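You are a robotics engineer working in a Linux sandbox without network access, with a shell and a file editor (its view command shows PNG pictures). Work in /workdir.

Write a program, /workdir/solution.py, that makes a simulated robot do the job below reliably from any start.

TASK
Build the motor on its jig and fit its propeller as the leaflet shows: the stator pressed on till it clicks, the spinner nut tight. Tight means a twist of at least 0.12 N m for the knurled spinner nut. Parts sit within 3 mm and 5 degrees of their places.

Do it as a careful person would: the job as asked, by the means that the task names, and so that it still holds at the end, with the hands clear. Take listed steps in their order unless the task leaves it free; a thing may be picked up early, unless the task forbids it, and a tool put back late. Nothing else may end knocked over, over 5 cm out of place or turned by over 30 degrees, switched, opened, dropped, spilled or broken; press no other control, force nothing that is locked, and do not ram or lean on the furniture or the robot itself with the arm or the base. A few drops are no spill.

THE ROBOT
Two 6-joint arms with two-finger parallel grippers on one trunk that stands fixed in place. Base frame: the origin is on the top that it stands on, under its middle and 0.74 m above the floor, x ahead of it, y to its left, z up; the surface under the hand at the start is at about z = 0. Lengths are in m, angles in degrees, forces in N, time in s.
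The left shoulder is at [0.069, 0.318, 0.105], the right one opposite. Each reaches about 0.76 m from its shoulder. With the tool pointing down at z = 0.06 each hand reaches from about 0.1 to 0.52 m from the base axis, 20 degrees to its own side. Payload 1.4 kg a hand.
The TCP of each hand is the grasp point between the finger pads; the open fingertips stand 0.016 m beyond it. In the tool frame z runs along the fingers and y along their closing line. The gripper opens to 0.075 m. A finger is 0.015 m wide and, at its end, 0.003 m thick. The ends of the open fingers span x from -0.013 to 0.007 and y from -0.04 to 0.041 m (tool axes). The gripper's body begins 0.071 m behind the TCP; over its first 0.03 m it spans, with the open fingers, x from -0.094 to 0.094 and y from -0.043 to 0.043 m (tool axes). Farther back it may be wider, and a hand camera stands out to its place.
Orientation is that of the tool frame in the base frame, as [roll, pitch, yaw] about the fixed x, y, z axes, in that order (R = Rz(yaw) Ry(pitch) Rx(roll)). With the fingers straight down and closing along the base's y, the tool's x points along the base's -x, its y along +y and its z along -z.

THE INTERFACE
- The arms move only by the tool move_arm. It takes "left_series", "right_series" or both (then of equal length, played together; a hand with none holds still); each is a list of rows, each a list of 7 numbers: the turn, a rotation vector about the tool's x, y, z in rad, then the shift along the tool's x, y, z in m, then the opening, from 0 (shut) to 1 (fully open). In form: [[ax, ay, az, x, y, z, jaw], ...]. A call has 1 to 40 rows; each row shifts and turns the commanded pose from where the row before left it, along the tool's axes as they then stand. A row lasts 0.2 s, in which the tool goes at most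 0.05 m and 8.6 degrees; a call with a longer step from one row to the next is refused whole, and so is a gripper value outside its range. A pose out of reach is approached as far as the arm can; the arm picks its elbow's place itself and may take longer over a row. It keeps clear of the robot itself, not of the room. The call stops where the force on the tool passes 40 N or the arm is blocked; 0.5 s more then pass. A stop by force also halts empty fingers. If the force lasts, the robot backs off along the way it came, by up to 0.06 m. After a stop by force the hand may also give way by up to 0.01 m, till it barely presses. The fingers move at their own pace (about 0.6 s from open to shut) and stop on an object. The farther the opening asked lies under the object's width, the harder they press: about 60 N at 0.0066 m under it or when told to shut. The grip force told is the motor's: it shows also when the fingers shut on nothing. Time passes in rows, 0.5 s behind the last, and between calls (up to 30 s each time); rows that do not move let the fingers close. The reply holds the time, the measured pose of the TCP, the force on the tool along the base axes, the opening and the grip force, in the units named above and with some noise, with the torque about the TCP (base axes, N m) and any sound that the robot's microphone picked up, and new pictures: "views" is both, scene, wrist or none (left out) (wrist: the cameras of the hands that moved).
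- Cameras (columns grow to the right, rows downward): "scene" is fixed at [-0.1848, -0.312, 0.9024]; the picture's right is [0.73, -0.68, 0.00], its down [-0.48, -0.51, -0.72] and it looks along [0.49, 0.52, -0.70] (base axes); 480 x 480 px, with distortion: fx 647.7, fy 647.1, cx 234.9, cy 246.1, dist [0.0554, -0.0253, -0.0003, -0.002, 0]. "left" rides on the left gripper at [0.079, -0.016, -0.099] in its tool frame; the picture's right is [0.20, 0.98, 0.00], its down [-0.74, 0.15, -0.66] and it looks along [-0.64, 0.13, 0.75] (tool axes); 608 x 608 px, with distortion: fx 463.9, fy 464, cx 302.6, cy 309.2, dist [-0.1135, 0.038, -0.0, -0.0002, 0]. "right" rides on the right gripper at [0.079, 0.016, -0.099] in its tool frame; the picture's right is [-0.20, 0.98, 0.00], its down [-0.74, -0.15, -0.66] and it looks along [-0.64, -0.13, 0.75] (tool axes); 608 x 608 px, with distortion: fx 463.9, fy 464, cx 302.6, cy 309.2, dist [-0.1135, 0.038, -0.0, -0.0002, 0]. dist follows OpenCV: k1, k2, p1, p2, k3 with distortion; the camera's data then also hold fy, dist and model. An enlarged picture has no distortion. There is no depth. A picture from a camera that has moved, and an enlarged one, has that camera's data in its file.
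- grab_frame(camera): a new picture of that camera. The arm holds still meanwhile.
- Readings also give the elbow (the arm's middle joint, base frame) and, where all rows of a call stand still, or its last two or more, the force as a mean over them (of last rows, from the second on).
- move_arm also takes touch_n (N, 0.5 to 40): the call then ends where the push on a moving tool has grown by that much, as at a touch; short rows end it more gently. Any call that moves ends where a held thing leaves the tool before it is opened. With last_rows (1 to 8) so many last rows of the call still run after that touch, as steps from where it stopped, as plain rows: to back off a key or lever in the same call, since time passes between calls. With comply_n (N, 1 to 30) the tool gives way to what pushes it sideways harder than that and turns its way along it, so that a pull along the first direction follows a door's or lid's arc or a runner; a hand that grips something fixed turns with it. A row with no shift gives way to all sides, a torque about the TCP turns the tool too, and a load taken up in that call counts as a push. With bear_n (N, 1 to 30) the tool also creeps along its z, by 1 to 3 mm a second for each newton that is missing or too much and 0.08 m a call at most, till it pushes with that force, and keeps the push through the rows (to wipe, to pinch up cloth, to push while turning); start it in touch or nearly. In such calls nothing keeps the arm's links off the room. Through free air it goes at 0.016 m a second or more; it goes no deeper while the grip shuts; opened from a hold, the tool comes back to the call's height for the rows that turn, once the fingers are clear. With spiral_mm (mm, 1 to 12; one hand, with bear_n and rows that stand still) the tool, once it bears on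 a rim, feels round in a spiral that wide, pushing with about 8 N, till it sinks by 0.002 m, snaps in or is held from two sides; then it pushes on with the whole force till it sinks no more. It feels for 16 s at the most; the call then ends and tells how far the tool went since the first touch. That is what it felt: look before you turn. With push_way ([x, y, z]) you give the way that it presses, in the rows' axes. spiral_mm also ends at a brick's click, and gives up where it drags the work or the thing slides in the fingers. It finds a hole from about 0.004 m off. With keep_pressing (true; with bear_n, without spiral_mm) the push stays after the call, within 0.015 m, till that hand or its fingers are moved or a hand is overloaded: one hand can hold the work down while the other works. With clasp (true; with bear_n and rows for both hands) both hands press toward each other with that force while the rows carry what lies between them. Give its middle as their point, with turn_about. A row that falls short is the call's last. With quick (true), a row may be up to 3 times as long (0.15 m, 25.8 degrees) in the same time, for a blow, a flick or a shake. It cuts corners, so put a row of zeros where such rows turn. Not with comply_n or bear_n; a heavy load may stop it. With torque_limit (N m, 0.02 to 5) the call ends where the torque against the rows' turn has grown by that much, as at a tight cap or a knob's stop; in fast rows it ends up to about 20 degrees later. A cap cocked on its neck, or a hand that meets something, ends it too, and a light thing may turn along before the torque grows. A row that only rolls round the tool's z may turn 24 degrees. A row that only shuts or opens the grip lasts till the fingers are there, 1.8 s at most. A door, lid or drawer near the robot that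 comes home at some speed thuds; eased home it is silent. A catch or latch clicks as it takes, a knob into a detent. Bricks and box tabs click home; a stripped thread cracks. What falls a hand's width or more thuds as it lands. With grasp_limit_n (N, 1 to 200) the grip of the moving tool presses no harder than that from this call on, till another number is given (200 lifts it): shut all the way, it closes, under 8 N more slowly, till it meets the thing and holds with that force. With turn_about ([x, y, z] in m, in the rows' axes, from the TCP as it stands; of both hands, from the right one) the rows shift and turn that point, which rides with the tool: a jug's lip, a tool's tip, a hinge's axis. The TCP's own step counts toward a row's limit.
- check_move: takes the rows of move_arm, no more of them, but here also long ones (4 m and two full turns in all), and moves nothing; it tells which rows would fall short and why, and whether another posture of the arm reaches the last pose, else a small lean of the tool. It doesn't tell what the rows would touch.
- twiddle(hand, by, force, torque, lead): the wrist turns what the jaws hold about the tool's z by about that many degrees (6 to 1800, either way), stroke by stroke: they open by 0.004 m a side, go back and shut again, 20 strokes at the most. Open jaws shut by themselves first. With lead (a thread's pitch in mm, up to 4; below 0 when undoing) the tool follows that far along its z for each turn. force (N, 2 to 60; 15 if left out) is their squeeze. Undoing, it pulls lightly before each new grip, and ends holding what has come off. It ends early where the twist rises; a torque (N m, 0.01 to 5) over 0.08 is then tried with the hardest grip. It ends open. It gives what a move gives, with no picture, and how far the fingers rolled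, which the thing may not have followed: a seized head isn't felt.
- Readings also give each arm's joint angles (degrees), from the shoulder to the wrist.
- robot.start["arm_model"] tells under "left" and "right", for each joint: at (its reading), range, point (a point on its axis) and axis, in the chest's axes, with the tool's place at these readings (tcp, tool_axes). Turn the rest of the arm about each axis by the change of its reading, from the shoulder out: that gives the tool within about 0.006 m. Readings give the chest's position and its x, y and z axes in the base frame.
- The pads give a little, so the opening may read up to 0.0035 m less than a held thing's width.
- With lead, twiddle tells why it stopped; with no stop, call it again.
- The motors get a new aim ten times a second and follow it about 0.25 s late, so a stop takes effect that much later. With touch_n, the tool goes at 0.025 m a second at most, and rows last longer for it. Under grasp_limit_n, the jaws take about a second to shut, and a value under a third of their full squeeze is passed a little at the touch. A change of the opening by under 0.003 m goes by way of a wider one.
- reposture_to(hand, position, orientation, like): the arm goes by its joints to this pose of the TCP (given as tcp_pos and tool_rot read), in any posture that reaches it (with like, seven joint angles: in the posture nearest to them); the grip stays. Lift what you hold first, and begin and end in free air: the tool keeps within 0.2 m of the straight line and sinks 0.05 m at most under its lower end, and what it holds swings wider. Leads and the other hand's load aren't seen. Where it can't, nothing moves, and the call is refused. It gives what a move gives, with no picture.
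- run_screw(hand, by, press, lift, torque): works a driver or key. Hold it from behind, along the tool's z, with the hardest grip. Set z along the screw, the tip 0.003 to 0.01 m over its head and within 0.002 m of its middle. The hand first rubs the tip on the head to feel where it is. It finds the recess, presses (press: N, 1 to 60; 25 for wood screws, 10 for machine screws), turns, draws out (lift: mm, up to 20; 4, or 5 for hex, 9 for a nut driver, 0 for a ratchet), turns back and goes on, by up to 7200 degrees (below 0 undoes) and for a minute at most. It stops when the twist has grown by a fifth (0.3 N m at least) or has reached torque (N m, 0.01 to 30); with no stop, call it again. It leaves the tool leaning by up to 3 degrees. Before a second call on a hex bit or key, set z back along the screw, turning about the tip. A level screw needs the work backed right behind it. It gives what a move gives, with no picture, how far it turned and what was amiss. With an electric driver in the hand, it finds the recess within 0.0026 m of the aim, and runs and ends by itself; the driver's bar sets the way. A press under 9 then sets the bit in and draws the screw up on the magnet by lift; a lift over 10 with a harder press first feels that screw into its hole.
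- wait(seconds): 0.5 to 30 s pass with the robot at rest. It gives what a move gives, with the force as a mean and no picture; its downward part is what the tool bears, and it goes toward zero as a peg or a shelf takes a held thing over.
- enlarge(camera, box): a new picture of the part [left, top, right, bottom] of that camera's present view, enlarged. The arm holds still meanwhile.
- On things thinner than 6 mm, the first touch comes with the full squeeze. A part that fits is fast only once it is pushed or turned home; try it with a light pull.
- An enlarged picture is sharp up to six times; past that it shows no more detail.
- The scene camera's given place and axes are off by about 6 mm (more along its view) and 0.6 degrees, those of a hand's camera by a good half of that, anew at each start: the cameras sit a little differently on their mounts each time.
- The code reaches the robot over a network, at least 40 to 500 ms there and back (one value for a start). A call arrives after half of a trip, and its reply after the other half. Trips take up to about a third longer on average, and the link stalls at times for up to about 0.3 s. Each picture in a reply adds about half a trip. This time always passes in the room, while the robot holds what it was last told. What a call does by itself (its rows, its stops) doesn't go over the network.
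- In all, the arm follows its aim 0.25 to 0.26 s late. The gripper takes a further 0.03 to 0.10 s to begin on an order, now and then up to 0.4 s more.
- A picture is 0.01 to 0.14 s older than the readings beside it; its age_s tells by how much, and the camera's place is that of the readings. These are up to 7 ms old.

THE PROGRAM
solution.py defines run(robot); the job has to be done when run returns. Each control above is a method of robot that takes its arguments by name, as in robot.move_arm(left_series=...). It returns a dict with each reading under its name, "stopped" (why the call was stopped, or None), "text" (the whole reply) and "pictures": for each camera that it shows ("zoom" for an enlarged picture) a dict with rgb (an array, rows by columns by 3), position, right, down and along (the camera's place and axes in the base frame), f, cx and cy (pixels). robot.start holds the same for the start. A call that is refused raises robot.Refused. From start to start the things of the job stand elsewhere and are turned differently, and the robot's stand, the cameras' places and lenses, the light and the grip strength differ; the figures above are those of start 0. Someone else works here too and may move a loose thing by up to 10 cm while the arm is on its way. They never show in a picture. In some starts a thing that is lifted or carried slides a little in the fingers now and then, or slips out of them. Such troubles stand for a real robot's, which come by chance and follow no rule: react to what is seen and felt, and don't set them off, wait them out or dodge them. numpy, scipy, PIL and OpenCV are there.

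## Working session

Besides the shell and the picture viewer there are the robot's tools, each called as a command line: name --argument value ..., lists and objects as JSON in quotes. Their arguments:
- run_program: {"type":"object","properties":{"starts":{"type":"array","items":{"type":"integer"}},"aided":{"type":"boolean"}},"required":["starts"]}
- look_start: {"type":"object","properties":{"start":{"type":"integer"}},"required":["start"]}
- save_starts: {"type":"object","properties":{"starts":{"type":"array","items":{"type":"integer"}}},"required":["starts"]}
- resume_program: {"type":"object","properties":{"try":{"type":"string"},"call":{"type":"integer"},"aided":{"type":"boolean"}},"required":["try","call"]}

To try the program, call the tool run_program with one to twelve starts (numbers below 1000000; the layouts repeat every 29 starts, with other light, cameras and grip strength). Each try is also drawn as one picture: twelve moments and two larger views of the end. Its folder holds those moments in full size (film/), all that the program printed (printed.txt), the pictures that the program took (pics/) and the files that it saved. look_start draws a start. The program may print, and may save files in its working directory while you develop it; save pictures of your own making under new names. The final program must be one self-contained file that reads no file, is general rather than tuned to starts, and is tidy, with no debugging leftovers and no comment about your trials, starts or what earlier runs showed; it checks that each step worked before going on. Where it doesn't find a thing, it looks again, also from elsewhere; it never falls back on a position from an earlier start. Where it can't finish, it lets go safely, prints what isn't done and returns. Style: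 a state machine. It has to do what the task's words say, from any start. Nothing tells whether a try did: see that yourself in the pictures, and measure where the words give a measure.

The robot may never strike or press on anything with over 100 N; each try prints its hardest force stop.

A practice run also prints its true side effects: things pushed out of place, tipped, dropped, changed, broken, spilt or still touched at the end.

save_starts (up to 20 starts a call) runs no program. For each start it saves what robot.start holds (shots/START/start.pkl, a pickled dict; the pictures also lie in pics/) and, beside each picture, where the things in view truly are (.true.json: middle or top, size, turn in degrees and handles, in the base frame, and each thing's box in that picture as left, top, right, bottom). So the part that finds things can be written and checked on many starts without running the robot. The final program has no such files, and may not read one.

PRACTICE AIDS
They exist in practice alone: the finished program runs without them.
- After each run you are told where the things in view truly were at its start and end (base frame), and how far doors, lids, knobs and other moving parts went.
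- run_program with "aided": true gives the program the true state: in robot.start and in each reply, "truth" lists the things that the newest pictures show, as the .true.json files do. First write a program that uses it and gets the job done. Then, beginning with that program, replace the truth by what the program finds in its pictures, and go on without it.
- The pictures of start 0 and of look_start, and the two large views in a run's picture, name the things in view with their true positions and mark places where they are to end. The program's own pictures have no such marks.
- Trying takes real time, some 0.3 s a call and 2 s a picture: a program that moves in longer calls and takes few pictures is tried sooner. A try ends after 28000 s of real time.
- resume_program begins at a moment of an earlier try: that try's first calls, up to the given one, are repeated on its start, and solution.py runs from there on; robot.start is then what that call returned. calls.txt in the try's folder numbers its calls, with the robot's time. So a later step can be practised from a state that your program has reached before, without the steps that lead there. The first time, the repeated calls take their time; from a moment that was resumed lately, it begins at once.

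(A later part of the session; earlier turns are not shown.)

```bash
cd /workdir && cat src/d_arm.py src/c_shapes.py
```

```text
# ---------------------------------------------------------------- the arms

FULL_OPENING = 0.075
FINGERTIP = 15.8 * MM
SAG = 0.01
OCTAHEDRON = np.vstack([np.eye(3), -np.eye(3)])


class Trouble(Exception):
    """A step did not work out."""


class Blocked(Trouble):
    """The robot kept an arm from coming too near to the robot itself."""


def tipped(point, axes):
    """The tool's pose with those axes and the fingertips at the point."""
    return pose(point - axes[:, 2] * FINGERTIP, axes)


def holding(hold, point, yaw, axis=UP):
    """The tool's pose, facing along yaw, that stands a part held at hold on the point."""
    axes = fingers_down(yaw)
    axes = turn_between(axes @ hold[:3, 2], axis) @ axes
    return pose(point - axes @ hold[:3, 3], axes)


def facing(tool):
    return np.arctan2(tool[1, 1], tool[0, 1]) - np.pi / 2


class Link:
    """The robot, with its newest readings and the sounds that it has heard."""

    def __init__(self, robot):
        self.robot, self.state, self.heard = robot, dict(robot.start), set()

    def call(self, control, **arguments):
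        try:
            reply = getattr(self.robot, control)(**arguments)
        except self.robot.Refused as refusal:
            raise Trouble(f'{control} was refused: {refusal}') from refusal
        self.state.update(reply)
        self.heard.update(sound for sound in ('snap', 'crack') if sound in reply.get('text', ''))
        return reply


class Arm:
    """One arm with its camera.

    tool is the measured pose, corrected for the joints' offsets. aim is where the tool would be
    if nothing were in its way: the joints are soft, so it presses with about 1 N for each
    millimetre that the aim lies beyond what it touches.
    """

    def __init__(self, link, side):
        self.link, self.side, self.outward = link, side, 1 if side == 'left' else -1
        self.base = np.array([0.06, 0.3 * self.outward, 0.105])
        self.opening = min(self.reading('grip_width'), FULL_OPENING)
        self.offsets = np.zeros(6)
        self.lens = View(link.call('grab_frame', camera=side)['pictures'][side])
        self.mount = inverse(self.read_pose()) @ self.lens.frame
        self.aim, self.parked = self.tool, False
        self.held, self.hold = None, None

    def reading(self, name):
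        return self.link.state[f'{self.side}_{name}']

    def read_pose(self):
        return pose(self.reading('tcp_pos'), Rotation.from_euler('xyz', self.reading('tool_rot'), degrees=True).as_matrix())

    def corrected(self, read):
        return from_polar(self.base, to_polar(self.base, read) + self.offsets)

    def polar(self, tool):
        """The polar pose that the motors read when the tool is there."""
        return to_polar(self.base, tool) - self.offsets

    @property
    def tool(self):
        return self.corrected(self.read_pose())

    def azimuth(self, point):
        return np.arctan2(point[1] - self.base[1], point[0] - self.base[0])

    def slack(self, tool):
        return polar_slack(self.polar(tool))

    def raised(self, azimuth, lean=32 * DEG, roll=0.0):
        """A pose with the upper arm nearly upright and the hand high and close in."""
        joints = (azimuth, -10 * DEG, 108 * DEG - lean, 82 * DEG, 0.0, roll)
        return from_polar(self.base, joints_polar(joints) + self.offsets)

    def grips(self, kind):
        return abs(self.reading('grip_width') - kind.width + 1.5 * MM) < 3.5 * MM

    # -- the room that it takes

    def hand(self, tool):
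        """Groups of points on the hand and on what it holds."""
        opening = self.held.width if self.held else self.opening
        groups = [carry(tool, points) for points in hand_sections(round(opening / MM))]
        return groups + [carry(tool @ self.hold, self.held.skin)] if self.held else groups

    def lowest(self, tool):
        return np.vstack(self.hand(tool))[:, 2].min()

    def limbs(self, tool):
        """The shoulder, the elbow, and groups of points on the wrist and the forearm."""
        polar = to_polar(self.base, tool)
        out, lift, pitch = level_way(polar[0]), polar_joints(polar)[0][1], polar[3]
        shoulder = self.base + SHOULDER_OUT * out
        elbow = shoulder + UPPER_ARM * (np.sin(lift) * out + np.cos(lift) * UP)
        wrist = self.base + (polar[1] - WRIST_LINK * np.sin(pitch)) * out + (polar[2] - WRIST_LINK * np.cos(pitch)) * UP
        housing = carry(from_polar(self.base, polar * (1, 1, 1, 1, 1, 0)), WRIST_HOUSING)
        return shoulder, elbow, [housing, (np.linspace(elbow, wrist, 4)[:, None] + 0.035 * OCTAHEDRON).reshape(-1, 3)]

    def upper_arm(self, tool):
        shoulder, elbow, _ = self.limbs(tool)
        return Hull((np.array([shoulder - UP * 0.1, shoulder, elbow])[:, None] + 0.055 * OCTAHEDRON).reshape(-1, 3) / MM)

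    def gap_to_itself(self, tool):
        """How far the hand is from the arm's own pedestal and upper arm, going by what the motors read."""
        read = from_polar(self.base, self.polar(tool))
        hand, (shoulder, elbow, _) = np.vstack(self.hand(read)), self.limbs(read)
        gaps = [solid.gap(hand - self.base * (1, 1, 0)).min() for solid in PEDESTAL]
        return min(*gaps, distance_to_line(hand, shoulder, elbow).min() - 0.034)

    def solids(self, tool):
        return [Hull(points / MM) for points in self.hand(tool) + self.limbs(tool)[2]] + [self.upper_arm(tool)]

    # -- moving

    def play(self, rows, **options):
        """Gives whether the torque limit ended the move; any other stop is trouble."""
        rows = [[*map(float, row), float(self.opening / FULL_OPENING)] for row in rows]
        for first in range(0, len(rows), 40):
            reply = self.link.call('move_arm', **{f'{self.side}_series': rows[first:first + 40]}, **options)
            stopped = reply['stopped']
            blocked = 'would meet' in reply['text'] and np.linalg.norm(self.tool[:3, 3] - self.aim[:3, 3]) > 0.008
            if stopped or blocked:
                self.aim = shifted(self.tool, -UP * SAG)
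            if stopped and 'torque_limit' in options and 'torque' in stopped:
                return True
            if stopped:
                raise Trouble(f'the {self.side} arm was stopped: {stopped}')
            if blocked:
                raise Blocked(f'the {self.side} arm has come too near to the robot itself')
        return False

    def way(self, start, goal, stride):
        """Poses that lead from start to goal, sweeping about the arm's base, a row's step apart."""
        ends = to_polar(self.base, start), to_polar(self.base, goal)
        trial = [from_polar(self.base, polar) for polar in np.linspace(*ends, 7)]
        steps = [inverse(a) @ b for a, b in zip(trial, trial[1:])]
        count = 6 * max(max(np.linalg.norm(step[:3, 3]) / stride, np.linalg.norm(spin_vector(step[:3, :3])) / (7.5 * DEG))
                        for step in steps)
        return [from_polar(self.base, polar) for polar in np.linspace(*ends, int(count) + 2)[1:]]

    def follow(self, *legs, **options):
        """Lead the aim through legs of (goal, stride)."""
        poses = [self.aim]
        for goal, stride in legs:
            poses += self.way(poses[-1], goal, stride)
        read = [from_polar(self.base, self.polar(there)) for there in poses]
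        steps = [inverse(a) @ b for a, b in zip(read, read[1:])]
        self.aim, self.parked = poses[-1], False
        return self.play([[*spin_vector(step[:3, :3]), *step[:3, 3]] for step in steps], **options)

    def move(self, *goals, stride=0.035):
        """Go through the goals in free air, making up for where the tool has come to rest."""
        self.aim = self.tool
        self.follow(*((goal, stride) for goal in goals))

    def settle(self, goal, stride=0.035):
        self.move(goal, stride=stride)
        self.move(goal, stride=stride)

    def push(self, *shifts, stride=0.0017):
        self.follow(*((shifted(self.aim, shift), stride) for shift in np.cumsum(shifts, axis=0)))

    def relax(self):
        self.follow((self.tool, 0.005))

    def ease(self):
        """After a descent, take the weight off the joints' friction, so that a jolt won't let the tool sink."""
        self.push(UP * 0.004 * apart(self.tool[:3, 3], self.base), stride=0.005)

    def tap(self, shift, lift, drop, twist=0.0):
        """Rise, shift and come down, always from the same side so that the joints' friction repeats."""
        aside = 0.004 * level_way(self.azimuth(self.aim[:3, 3]) + np.pi / 2)
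        top = shifted(swung(self.aim, self.aim[:3, 3], UP * twist), shift * (1, 1, 0) + UP * lift)
        self.follow((shifted(self.aim, 0.7 * lift * UP), 0.01), (shifted(top, aside), 0.01), (shifted(top, aside), 0.01),
                    (top, 0.002), (shifted(top, -drop * UP), 0.0017))

    def lower_to(self, point, tolerance):
        """Work the tool down onto the point against the joints' friction."""
        for _ in range(8):
            miss = point - self.tool[:3, 3]
            aside = np.hypot(miss[0], miss[1]) > 0.002
            if not aside and abs(miss[2]) < tolerance:
                break
            if aside or miss[2] > 0:
                self.tap(miss, 0.009, 0.0085 - miss[2])
            else:
                self.push(UP * miss[2] * (0.7 if miss[2] < -0.002 else 1.0), stride=0.002)

    def touch_down(self):
        """Sink till something carries the hand's load."""
        start, bottom = self.tool, self.lowest(self.tool)
        for depth in np.arange(min(bottom, 0.016), bottom + 0.02, 0.004):
            self.follow((shifted(start, -UP * depth), 0.002))
            if self.tool[2, 3] - self.aim[2, 3] > 0.004:
                break

    def set_jaws(self, opening):
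        self.opening = float(np.clip(opening, 0, FULL_OPENING))
        self.play([np.zeros(6)])

    # -- looking

    def screens(self):
        return [(gripper(round(self.reading('grip_width') / MM)), self.tool)]

    def look(self):
        return View(self.link.call('grab_frame', camera=self.side)['pictures'][self.side], self.tool @ self.mount)

    def look_at(self, point, radius):
        """An enlarged picture that takes in a ball of that radius about the point."""
        self.lens.frame, size = self.tool @ self.mount, self.lens.size
        half = np.clip(radius * self.lens.scale(point), size / 11, size / 2)
        middle = np.clip(self.lens.project(point), half, size - half)
        box = [int(edge) for edge in (*(middle - half), *(middle + half))]
        return View(self.link.call('enlarge', camera=self.side, box=box)['pictures']['zoom'], self.lens.frame)

    def calibrate_camera(self):
        """Find where the camera sits on the hand from its view of the open fingertips."""
        self.set_jaws(FULL_OPENING)
        tips = [carry(self.tool, (-0.003, side * FULL_OPENING / 2, 0.008)) for side in (-1, 1)]
        views = [self.look_at(tip, 0.017) for tip in tips]
        for view in views:
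            view.frame = self.mount
        shape, depths = fingertips(), np.arange(-14, 15) * 0.7 * MM
        found = scan(views[0], shape, [pose()], lattice(0.011, 0.5 * MM, depths), grain=0.4 * MM)[0]
        ray = unit(carry(found, (0, -FULL_OPENING / 2, 0.014)) - self.mount[:3, 3])
        found = scan(views[1], shape, [found], np.outer(np.arange(-80, 81) * 0.25 * MM, ray), grain=0.4 * MM)[0]
        found, support, _ = fit(views, shape, found, (0.005,) * 3 + (0.002,) * 3, reach=0.8 * MM, prior=pose())
        if support > 0.5:
            self.mount = inverse(found) @ self.mount
        return support > 0.5


def calibrate_arms(arms, looks, jig):
    """Set the arms' offsets so that all looks of (arm, read pose, jig in the tool's frame) agree on one level jig."""
    usual = np.array([1.5 * DEG, 5 * MM, 5 * MM, 3 * DEG, 2.5 * DEG, 3 * DEG])

    def misses(values):
        for arm, offsets in zip(arms, values[3:].reshape(-1, 6)):
            arm.offsets = offsets * usual
        out = [values[3:]]
        for arm, read, seen in looks:
            frame, far = arm.corrected(read) @ seen, (np.linalg.norm(seen[:3, 3] - arm.mount[:3, 3]) / 0.25) ** 2
            out += [(frame[:3, 3] - (*values[:2], 0)) / (1.2 * MM * far), frame[:2, 2] / (0.25 * DEG * far),
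                    [wrap(heading(frame) - values[2], np.pi / 2) / (0.4 * DEG * far)]]
        return np.concatenate(out)

    start = np.concatenate([jig[:2, 3], [heading(jig)], *(arm.offsets / usual for arm in arms)])
    best = least_squares(misses, start, loss='soft_l1', f_scale=2.0).x
    misses(best)
    return upright(*best[:2], 0, best[2])

# ---------------------------------------------------------------- the gripper

def fingertips():
    """The outline of the fully open fingertips, in the tool's frame."""
    shape = Shape(0.4)
    for side in (-1, 1):
        inward = np.array([0.0, -side, 0.0])
        for start, end, outward, weight in (
                ((4.25, 0.0, 14.7), (-4.05, 0.0, 14.7), inward, 2),
                ((-7.05, 0.0, 13.06), (-20.98, 0.05, -2.3), inward, 1),
                ((5.57, 3.18, 12.7), (5.5, 6.06, -3.3), -inward, 1),
                ((5.05, 0.15, 14.7), (5.05, 0.75, 14.7), UP, 5),
                ((5.25, 1.3, 15.2), (5.25, 1.9, 15.2), UP, 5)):
            ends = [(x, side * (37.5 + y), z) for x, y, z in (start, end)]
            shape.line(*ends, -LIGHT, outward, weight)
    return shape


@lru_cache(maxsize=None)
def gripper(opening):
    """What the fingers, so many millimetres apart, and the palm hide from the hand's camera."""
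    shape = Shape(1.0).solid(block((-100, 30), (-100, 100), (-110, -64)))
    tip = [(6, -0.3, 15.8), (-6, -0.3, 15.8), (6, 3.5, 15.8), (-6, 3.5, 15.8)]
    knee = [(7.5, -0.3, -12), (-29, -0.3, -12), (7.5, 8.5, -12), (-29, 8.5, -12)]
    root = [(13, 0, -66), (-64, 0, -66), (13, 30, -66), (-64, 30, -66)]
    for side in (-1, 1):
        for corners in (tip + knee, knee + root):
            shape.solid(Hull([(x, side * (opening / 2 + y), z) for x, y, z in corners]))
    return shape


@lru_cache(maxsize=None)
def hand_sections(opening):
    """Points on the fingertips, fingers, palm, camera and gripper body, in the tool's frame."""
    def fingers(*layers):
        return [(x, side * (opening / 2 + y), z) for z, back, front, thickness in layers
                for x in np.linspace(back, front, 3) for y in (0, thickness) for side in (-1, 1)]

    sections = (fingers((16, -6, 6, 3.5), (2, -17, 7, 6), (-12, -29, 7.5, 8.5)),
                fingers((-12, -29, 7.5, 8.5), (-32, -55, 9, 12), (-52, -92, 10, 16), (-66, -94, 10, 16)),
                [*product((-90, -44, 2), (-43, 0, 43), (-68, -88)), *product((-95,), (-20, 20), (-110,))],
                [*product((70, 100), (-30, 0, 30), (-92, -121)), *product((0, 35), (-14, 14), (-102, -124))],
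                np.vstack([ring(32, z, 6) - (44, 0, 0) for z in (-90, -130, -166)]))
    return [np.array(list(points)) * MM for points in sections]


WRIST_HOUSING = np.array([(x, y, z - 166) for x in (-78, -143) for z, y, _ in ring(33, 0, 8)]) * MM

# The room about an arm's plate and first joint that the robot keeps the hand out of.
PEDESTAL = (block((-45, 48), (-117, 117), (0, 63)), Barrel(70, 0, 157))


# ---------------------------------------------------------------- the parts, each with z = 0 at its underside

def turned(angle, x, y, z):
    c, s = np.cos(angle * DEG), np.sin(angle * DEG)
    return c * x - s * y, s * x + c * y, z


def square(half):
    return [(half, -half), (half, half), (-half, half), (-half, -half)]


def jig_shape():
    shape = Shape(2.5, 90).outline(square(59.7), 6.6, -LIGHT, side=FAR).flank((42, 10), (42, 32), YELLOW)
    shape.circle(42.0, 34.0, YELLOW, side=FAR).circle(42.1, 34.6, LIGHT, side=NEAR, weight=0.5)
    shape.circle(42.0, 8.0, LIGHT, side=NEAR)
    for at in square(49.5):
        shape.circle(3.86, 8.4, LIGHT, at)
    for angle in range(0, 360, 90):
        shape.flank((2.1, 36), (2.1, 41), -YELLOW, turned(angle, 33, 0, 0)[:2])
    shape.band('cream', 0.8, 22, 35).band('cream', 0.8, 37, 35).band('black', 0.35, 53, 7).band('mat', 0.3, 95, 0)
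    shape.patches('black', 0.55, [*ring(62, 7, 4, 45), *ring(66, 7, 4, 33), *ring(66, 7, 4, 57)])
    return shape.solid(Barrel(41.5, 8, 33.5), block((-59, 59), (-59, 59), (0, 7)))


def foot_shape(rim=ANY, holes=True):
    shape = Shape(1.5, 90).circle(12.47, 27.65).circle(9.71, 27.05).flank((12.47, 14), (12.47, 26))
    shape.circle(14.5, 11.1, side=FAR).flank((14.5, 5), (14.5, 9))
    for angle in range(0, 360, 90):
        hole = turned(angle, 33, 0, 0)[:2]
        if holes:
            shape.circle(2.32, 4, ANY, hole, weight=2)
        shape.circle(6.35, 4, rim, hole, (angle - 85, angle + 85)).circle(21.94, 4, rim, arc=(angle + 22, angle + 68))
        shape.line(turned(angle, 22, -6.5, 4), turned(angle, 33, -6.5, 4), rim)
        shape.line(turned(angle, 33, 6.5, 4), turned(angle, 22, 6.5, 4), rim)
    shape.band('steel', 0.7, 18, 4).band('mat', 0.5, 46, 0)
    shape.patches('steel', 0.7, ring(27, 4, 4)).patches('mat', 0.5, ring(33, 0, 4, 45))
    shape.solid(block((-38, 38), (-6, 6), (0, 3.6)), block((-6, 6), (-38, 38), (0, 3.6)))
    return shape.solid(Barrel(12.1, 0, 27.4, 10.2), Barrel(14.1, 0, 10.8, 10.2), Barrel(21.5, 0, 3.6))


def seat_shape():
    """The jig with the foot on it."""
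    return jig_shape().include(foot_shape(-YELLOW, holes=False), 35)


def bearing_shape():
    shape = Shape(0.6).circle(7.94, 5.85, WARM).circle(5.37, 5.85, -WARM)
    shape.circle(9.14, 6.25, side=FAR).circle(9.42, 0.58, side=NEAR).flank((9.42, 0.6), (9.42, 5.4))
    return shape.band('seal', 0.5, 6.7, 6).band('mat', 0.2, 32, -5).solid(Barrel(9.2, 0, 5.6, 3.8))


def spacer_shape():
    shape = Shape(0.6).circle(9.39, 7.61, YELLOW, side=FAR).circle(9.39, 0.3, YELLOW, side=NEAR)
    shape.circle(6.49, 7.61, side=NEAR).flank((9.29, 0.6), (9.29, 7.3), YELLOW)
    return shape.band('brass', 0.5, 7.8, 8).band('backdrop', 0.5, 16, 4).band('mat', 0.2, 32, -5).solid(Barrel(9.1, 0, 7.4, 6.7))


def stator_shape():
    shape = Shape(1.0, 30).circle(14.75, 14, weight=0.5).circle(12.85, 13.95).circle(12.85, 0.45, side=FAR)
    for angle in range(0, 360, 30):
        shape.line(turned(angle, 22.3, -4, 12.26), turned(angle, 22.3, 4, 12.26), side=NEAR)
        shape.line(turned(angle, 20.5, -3, 13.75), turned(angle, 20.5, 3, 13.75), WARM)
        shape.line(turned(angle, 14.95, 2.5, 13.75), turned(angle, 14.95, -2.5, 13.75), WARM)
    shape.band('copper', 0.5, 17.8, 14).band('mat', 0.3, 32, 0)
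    return shape.solid(Barrel(20.0, 0, 13.5, 13.2), Barrel(21.9, 1, 12, 13.2))


def bell_shape():
    shape = Shape(1.5, 60).circle(27, 31, side=FAR).circle(27, 19.4, side=NEAR).flank((27, 4), (27, 30))
    shape.circle(11.06, 34.8).flank((3.1, 37), (3.1, 53), WARM, weight=2)
    for angle in range(0, 360, 60):
        shape.circle(4.94, 31, ANY, turned(angle, 17.6, 0, 0)[:2])
    shape.band('teal', 0.7, 24.5, 31).band('mat', 0.2, 40, 0)
    return shape.solid(Barrel(26.6, 3, 30.5), Barrel(10.6, 30, 34.4), Barrel(2.6, 33, 54))


# Along a blade: distance from the hub's middle, half the chord, and rise of the high edge.
BLADE = ((14, 5.9, 3.5), (48, 12.4, 4.0), (80, 10.7, 2.5), (107, 7.9, 1.26), (118, 6.2, 0.9), (127, 2.0, 0.3))


def blade_edges():
    return [[(end * side * half, end * out, 5 - side * rise) for out, half, rise in BLADE] for end in (-1, 1) for side in (-1, 1)]


def hub_shape():
    """The propeller, as it is measured from close by."""
    shape = Shape(0.6).circle(11.0, 9.9, side=NEAR).circle(3.33, 9.6)
    for arc in ((-45, 45), (135, 225)):
        shape.circle(11.0, 9.7, -LIGHT, arc=arc, side=FAR).circle(10.85, 0.0, -LIGHT, arc=arc, side=NEAR)
    return shape.solid(Barrel(10.5, 0, 9.5, 3.7))


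def propeller_shape():
    shape, edges = Shape(2.5, 180).include(hub_shape(), 0), np.array(blade_edges())
    for edge in edges:
        for start, end in zip(edge, edge[1:-1]):
            shape.line(start, end, -LIGHT if abs(end[1]) < 110 else ANY, np.array([np.sign(end[0]), 0.0, 0.0]))
    for end in (-1, 1):
        shape.line((-7, end * 107, 5), (7, end * 107, 5), -LIGHT, np.array([0.0, end, 0.0]), weight=3)
    shape.band('black', 0.7, 7.5, 10).band('mat', 0.3, 55, -10)
    shape.patches('black', 0.85, [(0, y, 5) for y in (-95, -75, -50, -25, 25, 50, 75, 95)])
    shape.patches('mat', 0.5, list(product((-22, 22), (-95, -60, 60, 95), (5,))))
    return shape.patches('cream', 0.0, [(0, y, 5) for y in (-120, -112, 112, 120)])


def blades_shape():
    """What the propeller hides."""
    edges = np.array(blade_edges())
    return hub_shape().solid(*(Hull(blade[:, k:k + 2].reshape(-1, 3) * (1.15, 1, 1))
                               for blade in (edges[:2], edges[2:]) for k in range(len(BLADE) - 1)))


def washer_shape():
    shape = Shape(0.6).circle(10.98, 4.65, WARM, side=FAR).circle(10.98, 0.37, WARM, side=NEAR)
    shape.circle(3.23, 4.65, side=NEAR).flank((10.9, 0.6), (10.9, 4.4), WARM)
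    return shape.band('red', 0.7, 7, 5).band('mat', 0.2, 32, -5).solid(Barrel(10.6, 0, 4.5, 3.7))


def nut_shape():
    shape = Shape(0.8).circle(11, 12).circle(11, 0.0, side=NEAR).flank((11, 1), (11, 11))
    shape.flank((11, 12), (9.14, 17)).flank((9.14, 17), (7.2, 21.5)).circle(2.0, 26.3)
    shape.band('steel', 0.7, 6, 12).band('mat', 0.75, 24, 8).band('mat', 0.6, 32, 8)
    return shape.solid(Barrel(10.5, 0, 11.5), Hull(np.vstack([ring(10.6, 11.5, 16), ring(8.9, 17, 16), ring(6.8, 21, 16)])))


def profile_shape():
    """The jig with the whole motor on it, as seen from the side."""
    shape = Shape(1.5).flank((42, 10), (42, 32)).circle(42, 8, LIGHT, side=NEAR, weight=0.5)
    shape.flank((27, 43), (27, 66), weight=2).flank((11, 82), (11, 98), weight=2)
    for radius, height, weight in ((42, 34.6, 0.3), (27, 56.4, 0.5), (11, 82, 1), (11, 87, 1)):
        shape.circle(radius, height, side=NEAR, weight=weight)
    return shape.solid(Barrel(41.5, 8, 34), Barrel(26.6, 41, 67.5))


class Kind:
    """A kind of part. It is described in millimetres and degrees.

    level: about where its underside lies before it is used.
    width, tips: what the fingers span, and the range of heights over its underside at which they may end.
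    mouth, catch: the height of its underside as it meets the motor, and how much lower it is surely on its way.
    lean: how far the hand may lean while fitting it.
    clear, blur: the share of its edges that a picture must show, and how far its height may still be misjudged.
    shape, outline, cover: how it looks from close by and from afar, and what it hides.
    """

    def __init__(self, name, shape, radius, height, level=0, width=0, tips=(0, 0), mouth=0, catch=0, lean=0,
                 clear=0.5, blur=1.5, outline=None, cover=None):
        self.name, self.shape, self.outline, self.cover = name, shape, outline or shape, cover or shape
        self.radius, self.height, self.level = radius * MM, height * MM, level * MM
        self.width, self.tips, self.leeway = width * MM, np.mean(tips) * MM, np.ptp(tips) / 2 * MM
        self.mouth, self.catch = mouth * MM, catch * MM
        self.lean, self.clear, self.blur = lean * DEG, clear, blur * MM
        self.skin = np.vstack([ring(radius, 0, 6), ring(radius, height, 6)]) * MM


JIG = Kind('jig', jig_shape(), 70, 43, clear=0.4)
SEAT = Kind('jig with the foot', seat_shape(), 56, 63, clear=0.3)
PROFILE = Kind('motor', profile_shape(), 44, 104, clear=0.4)
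FOOT = Kind('motor foot', foot_shape(), 39.5, 28, width=25, tips=(12, 20), mouth=43, catch=3, lean=15)
BEARING = Kind('bearing', bearing_shape(), 9.5, 6, level=10, width=19, tips=(1.7, 3.7), mouth=63, catch=1, lean=9)
SPACER = Kind('brass spacer', spacer_shape(), 9.5, 8, level=10, width=19, tips=(2.2, 5.6), mouth=63, catch=1.3, lean=9)
STATOR = Kind('stator', stator_shape(), 23, 14, width=45, tips=(0, 7), mouth=62.5, catch=1.5, lean=12)
BELL = Kind('rotor bell', bell_shape(), 27, 54.5, width=54, tips=(12, 22), mouth=63, catch=8, lean=15, clear=0.42)
PROPELLER = Kind('propeller', hub_shape(), 11, 10, level=12, width=22, tips=(0, 7), mouth=91.5, catch=4.5, lean=18,
                 blur=4.0, outline=propeller_shape(), cover=blades_shape())
WASHER = Kind('red washer', washer_shape(), 11, 5, level=10, width=22, tips=(0, 2.8), mouth=91.5, catch=3, lean=12)
NUT = Kind('spinner nut', nut_shape(), 11, 26, width=22, tips=(2.5, 9.5), mouth=91.5, lean=12, clear=0.62)
PROPELLER.skin = np.vstack([PROPELLER.skin, np.reshape(blade_edges(), (-1, 3)) * MM])
PARTS = (FOOT, BEARING, SPACER, STATOR, BELL, PROPELLER, WASHER, NUT)
RINGS = (BEARING, SPACER, WASHER)

# The leaflet's steps, each with the height of the part's underside when it is home.
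STEPS = ((FOOT, 0.035), (BEARING, 0.043), (SPACER, 0.049), (BEARING, 0.057), (STATOR, 0.046),
         (BELL, 0.037), (PROPELLER, 0.072), (WASHER, 0.082), (NUT, 0.087))
```

```bash
cd /workdir && cat ed.py dv.py && cat t46.py && ls runs | tail -20 && ls runs/032_start58 | head -50
```

```text
def sub(p,a,b,n=1):
    s=open(p).read(); assert s.count(a)>=1,(p,a); assert n==0 or s.count(a)==n,(p,a,s.count(a)); open(p,'w').write(s.replace(a,b))
def between(p,a,b,new):
    s=open(p).read(); i=s.index(a); j=s.index(b,i) if b else len(s); open(p,'w').write(s[:i]+new+s[j:])
A,B,C,D,E,F,G=['/workdir/src/'+n for n in ('a_geom.py','b_vision.py','c_shapes.py','d_arm.py','e_bench.py','f_plan.py','g_job.py')]
X='/workdir/xg.py'
import pickle, sys, time, json, glob
from PIL import Image
for f in sorted(glob.glob('/workdir/src/[a-f]_*.py')): exec(open(f).read())
np.set_printoptions(precision=2, suppress=True, linewidth=200)
def mm(v): return np.round(np.asarray(v)*1e3,1)
def ax(F): return np.round(F[:2,2]/DEG,1)
def sheet(ims,out,cols,scale=1.0):
    ims=[Image.fromarray(i).resize((int(608*scale),int(608*scale*i.shape[0]/i.shape[1])),Image.LANCZOS) for i in ims]
    w=ims[0].width; h=max(i.height for i in ims); M=Image.new('RGB',(w*cols,h*((len(ims)+cols-1)//cols)))
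    for k,i in enumerate(ims): M.paste(i,((k%cols)*w,(k//cols)*h))
    M.save(out)
def draw(view,items,screens=(),text='',gain=1.0):
    im=np.clip(view.rgb*gain,0,255).astype(np.uint8)
    for k,(shape,frame) in enumerate(items):
        for p in Trace(view,shape,frame,screens).pixels: cv2.circle(im,tuple(int(round(c*16)) for c in p),14,[(255,0,255),(0,255,0),(0,200,255),(255,255,0)][k%4],-1,cv2.LINE_AA,4)
    cv2.putText(im,text,(5,18),0,0.6,(255,255,255),2); return im
def snapview(f):
    d=pickle.load(open(f,'rb'))
    return View(dict(rgb=d['rgb'],f=d['focal'][0],fy=d['focal'][1],cx=d['centre'][0]+.5,cy=d['centre'][1]+.5,dist=d['dist']),d['frame']),d
def picview(f,frame=None):
    j=json.load(open(f.replace('.png','.json'))); j['rgb']=np.array(Image.open(f).convert('RGB')); return View(j,frame)
KINDS={k.name:k for k in (JIG,SEAT)+PARTS}
exec(open('dv.py').read())
import re,os
def side_views(d):
    t=open(d+'/out.txt').read()
    m=re.findall(r'offsets (\[.*?\]) (\[.*?\]) (\[.*?\])',t)[-1]; L,R,J=[np.array(x.strip('[]').split(),float) for x in m]
    sc=np.array([DEG,MM,MM,DEG,DEG,DEG]); off=dict(left=L*sc,right=R*sc)
    first={s:picview(sorted(glob.glob(d+f'/pics/*_{s}.png'),key=lambda f:int(os.path.basename(f).split('_')[0]))[0]) for s in off}
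    for f in sorted(glob.glob(d+'/pics/*_scene.png')):
        n=int(os.path.basename(f).split('_')[0])
        for s,o in (('left',1),('right',-1)):
            g=d+f'/pics/{n-1:03d}_{s}.png'
            if os.path.exists(g) and n>100:
                v=picview(g); base=np.array([.06,.3*o,.105])
                mount=pose((0.079,-0.016*o,-0.099),Rotation.from_matrix(np.array([[0.2*o,0.98,0],[-0.74,0.15*o,-0.66],[-0.64,0.13*o,0.75]]).T).as_matrix())
                tool=from_polar(base,to_polar(base,v.frame@inverse(mount))+off[s]); v.frame=tool@mount
                yield v,tool,upright(*J[:2]*MM,0,np.radians(-45) if '42' in d[-2:] else 0)
if __name__=='__main__':
  ims=[]
  for d in sorted(glob.glob('runs/032_*')):
    for v,tool,jig in list(side_views(d))[:3]:
        scr=[(gripper(34),tool)]; t=time.time(); out=[]
        for kind,guess in ((PROFILE,jig),):
            f,sup,share=locate(v,kind.shape,[guess],0.012,(0.006,0.006,0.012,.08,.08,.001),scr)
            out.append((kind.shape,f)); print(d,kind.name,mm(f[:3,3]-guess[:3,3]),ax(f),round(heading(f)/DEG,1),round(sup,2),round(share,2),'eye',mm(v.eye[2]),round(time.time()-t,1))
        ims.append(draw(v,out,scr,f'{d[-2:]} {sup:.2f}',1.3))
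  sheet(ims[:12],'v/m.png',4,.7)
028_start31
028_start32
028_start35
028_start36
028_start38
028_start39
029_start29
029_start33
029_start34
029_start37
029_start40
029_start41
030_start12
031_start12
032_start42
032_start43
032_start45
032_start46
032_start58
032_start66
calls.txt
film
film.png
out.txt
pics
printed.txt
s001.jpg
s002.jpg
s003.jpg
s004.jpg
s005.jpg
s006.jpg
s007.jpg
s008.jpg
s009.jpg
s010.jpg
s011.jpg
s012.jpg
s013.jpg
s014.jpg
s015.jpg
s016.jpg
s017.jpg
s018.jpg
s019.jpg
s020.jpg
s021.jpg
s022.jpg
s023.jpg
s024.jpg
s025.jpg
s026.jpg
s027.jpg
s028.jpg
s029.jpg
s030.jpg
s031.jpg
s032.jpg
s033.jpg
s033.pkl
s034.jpg
s034.pkl
s035.jpg
s036.jpg
s037.jpg
s038.jpg
s039.jpg
s040.jpg
s041.jpg
s042.jpg
```

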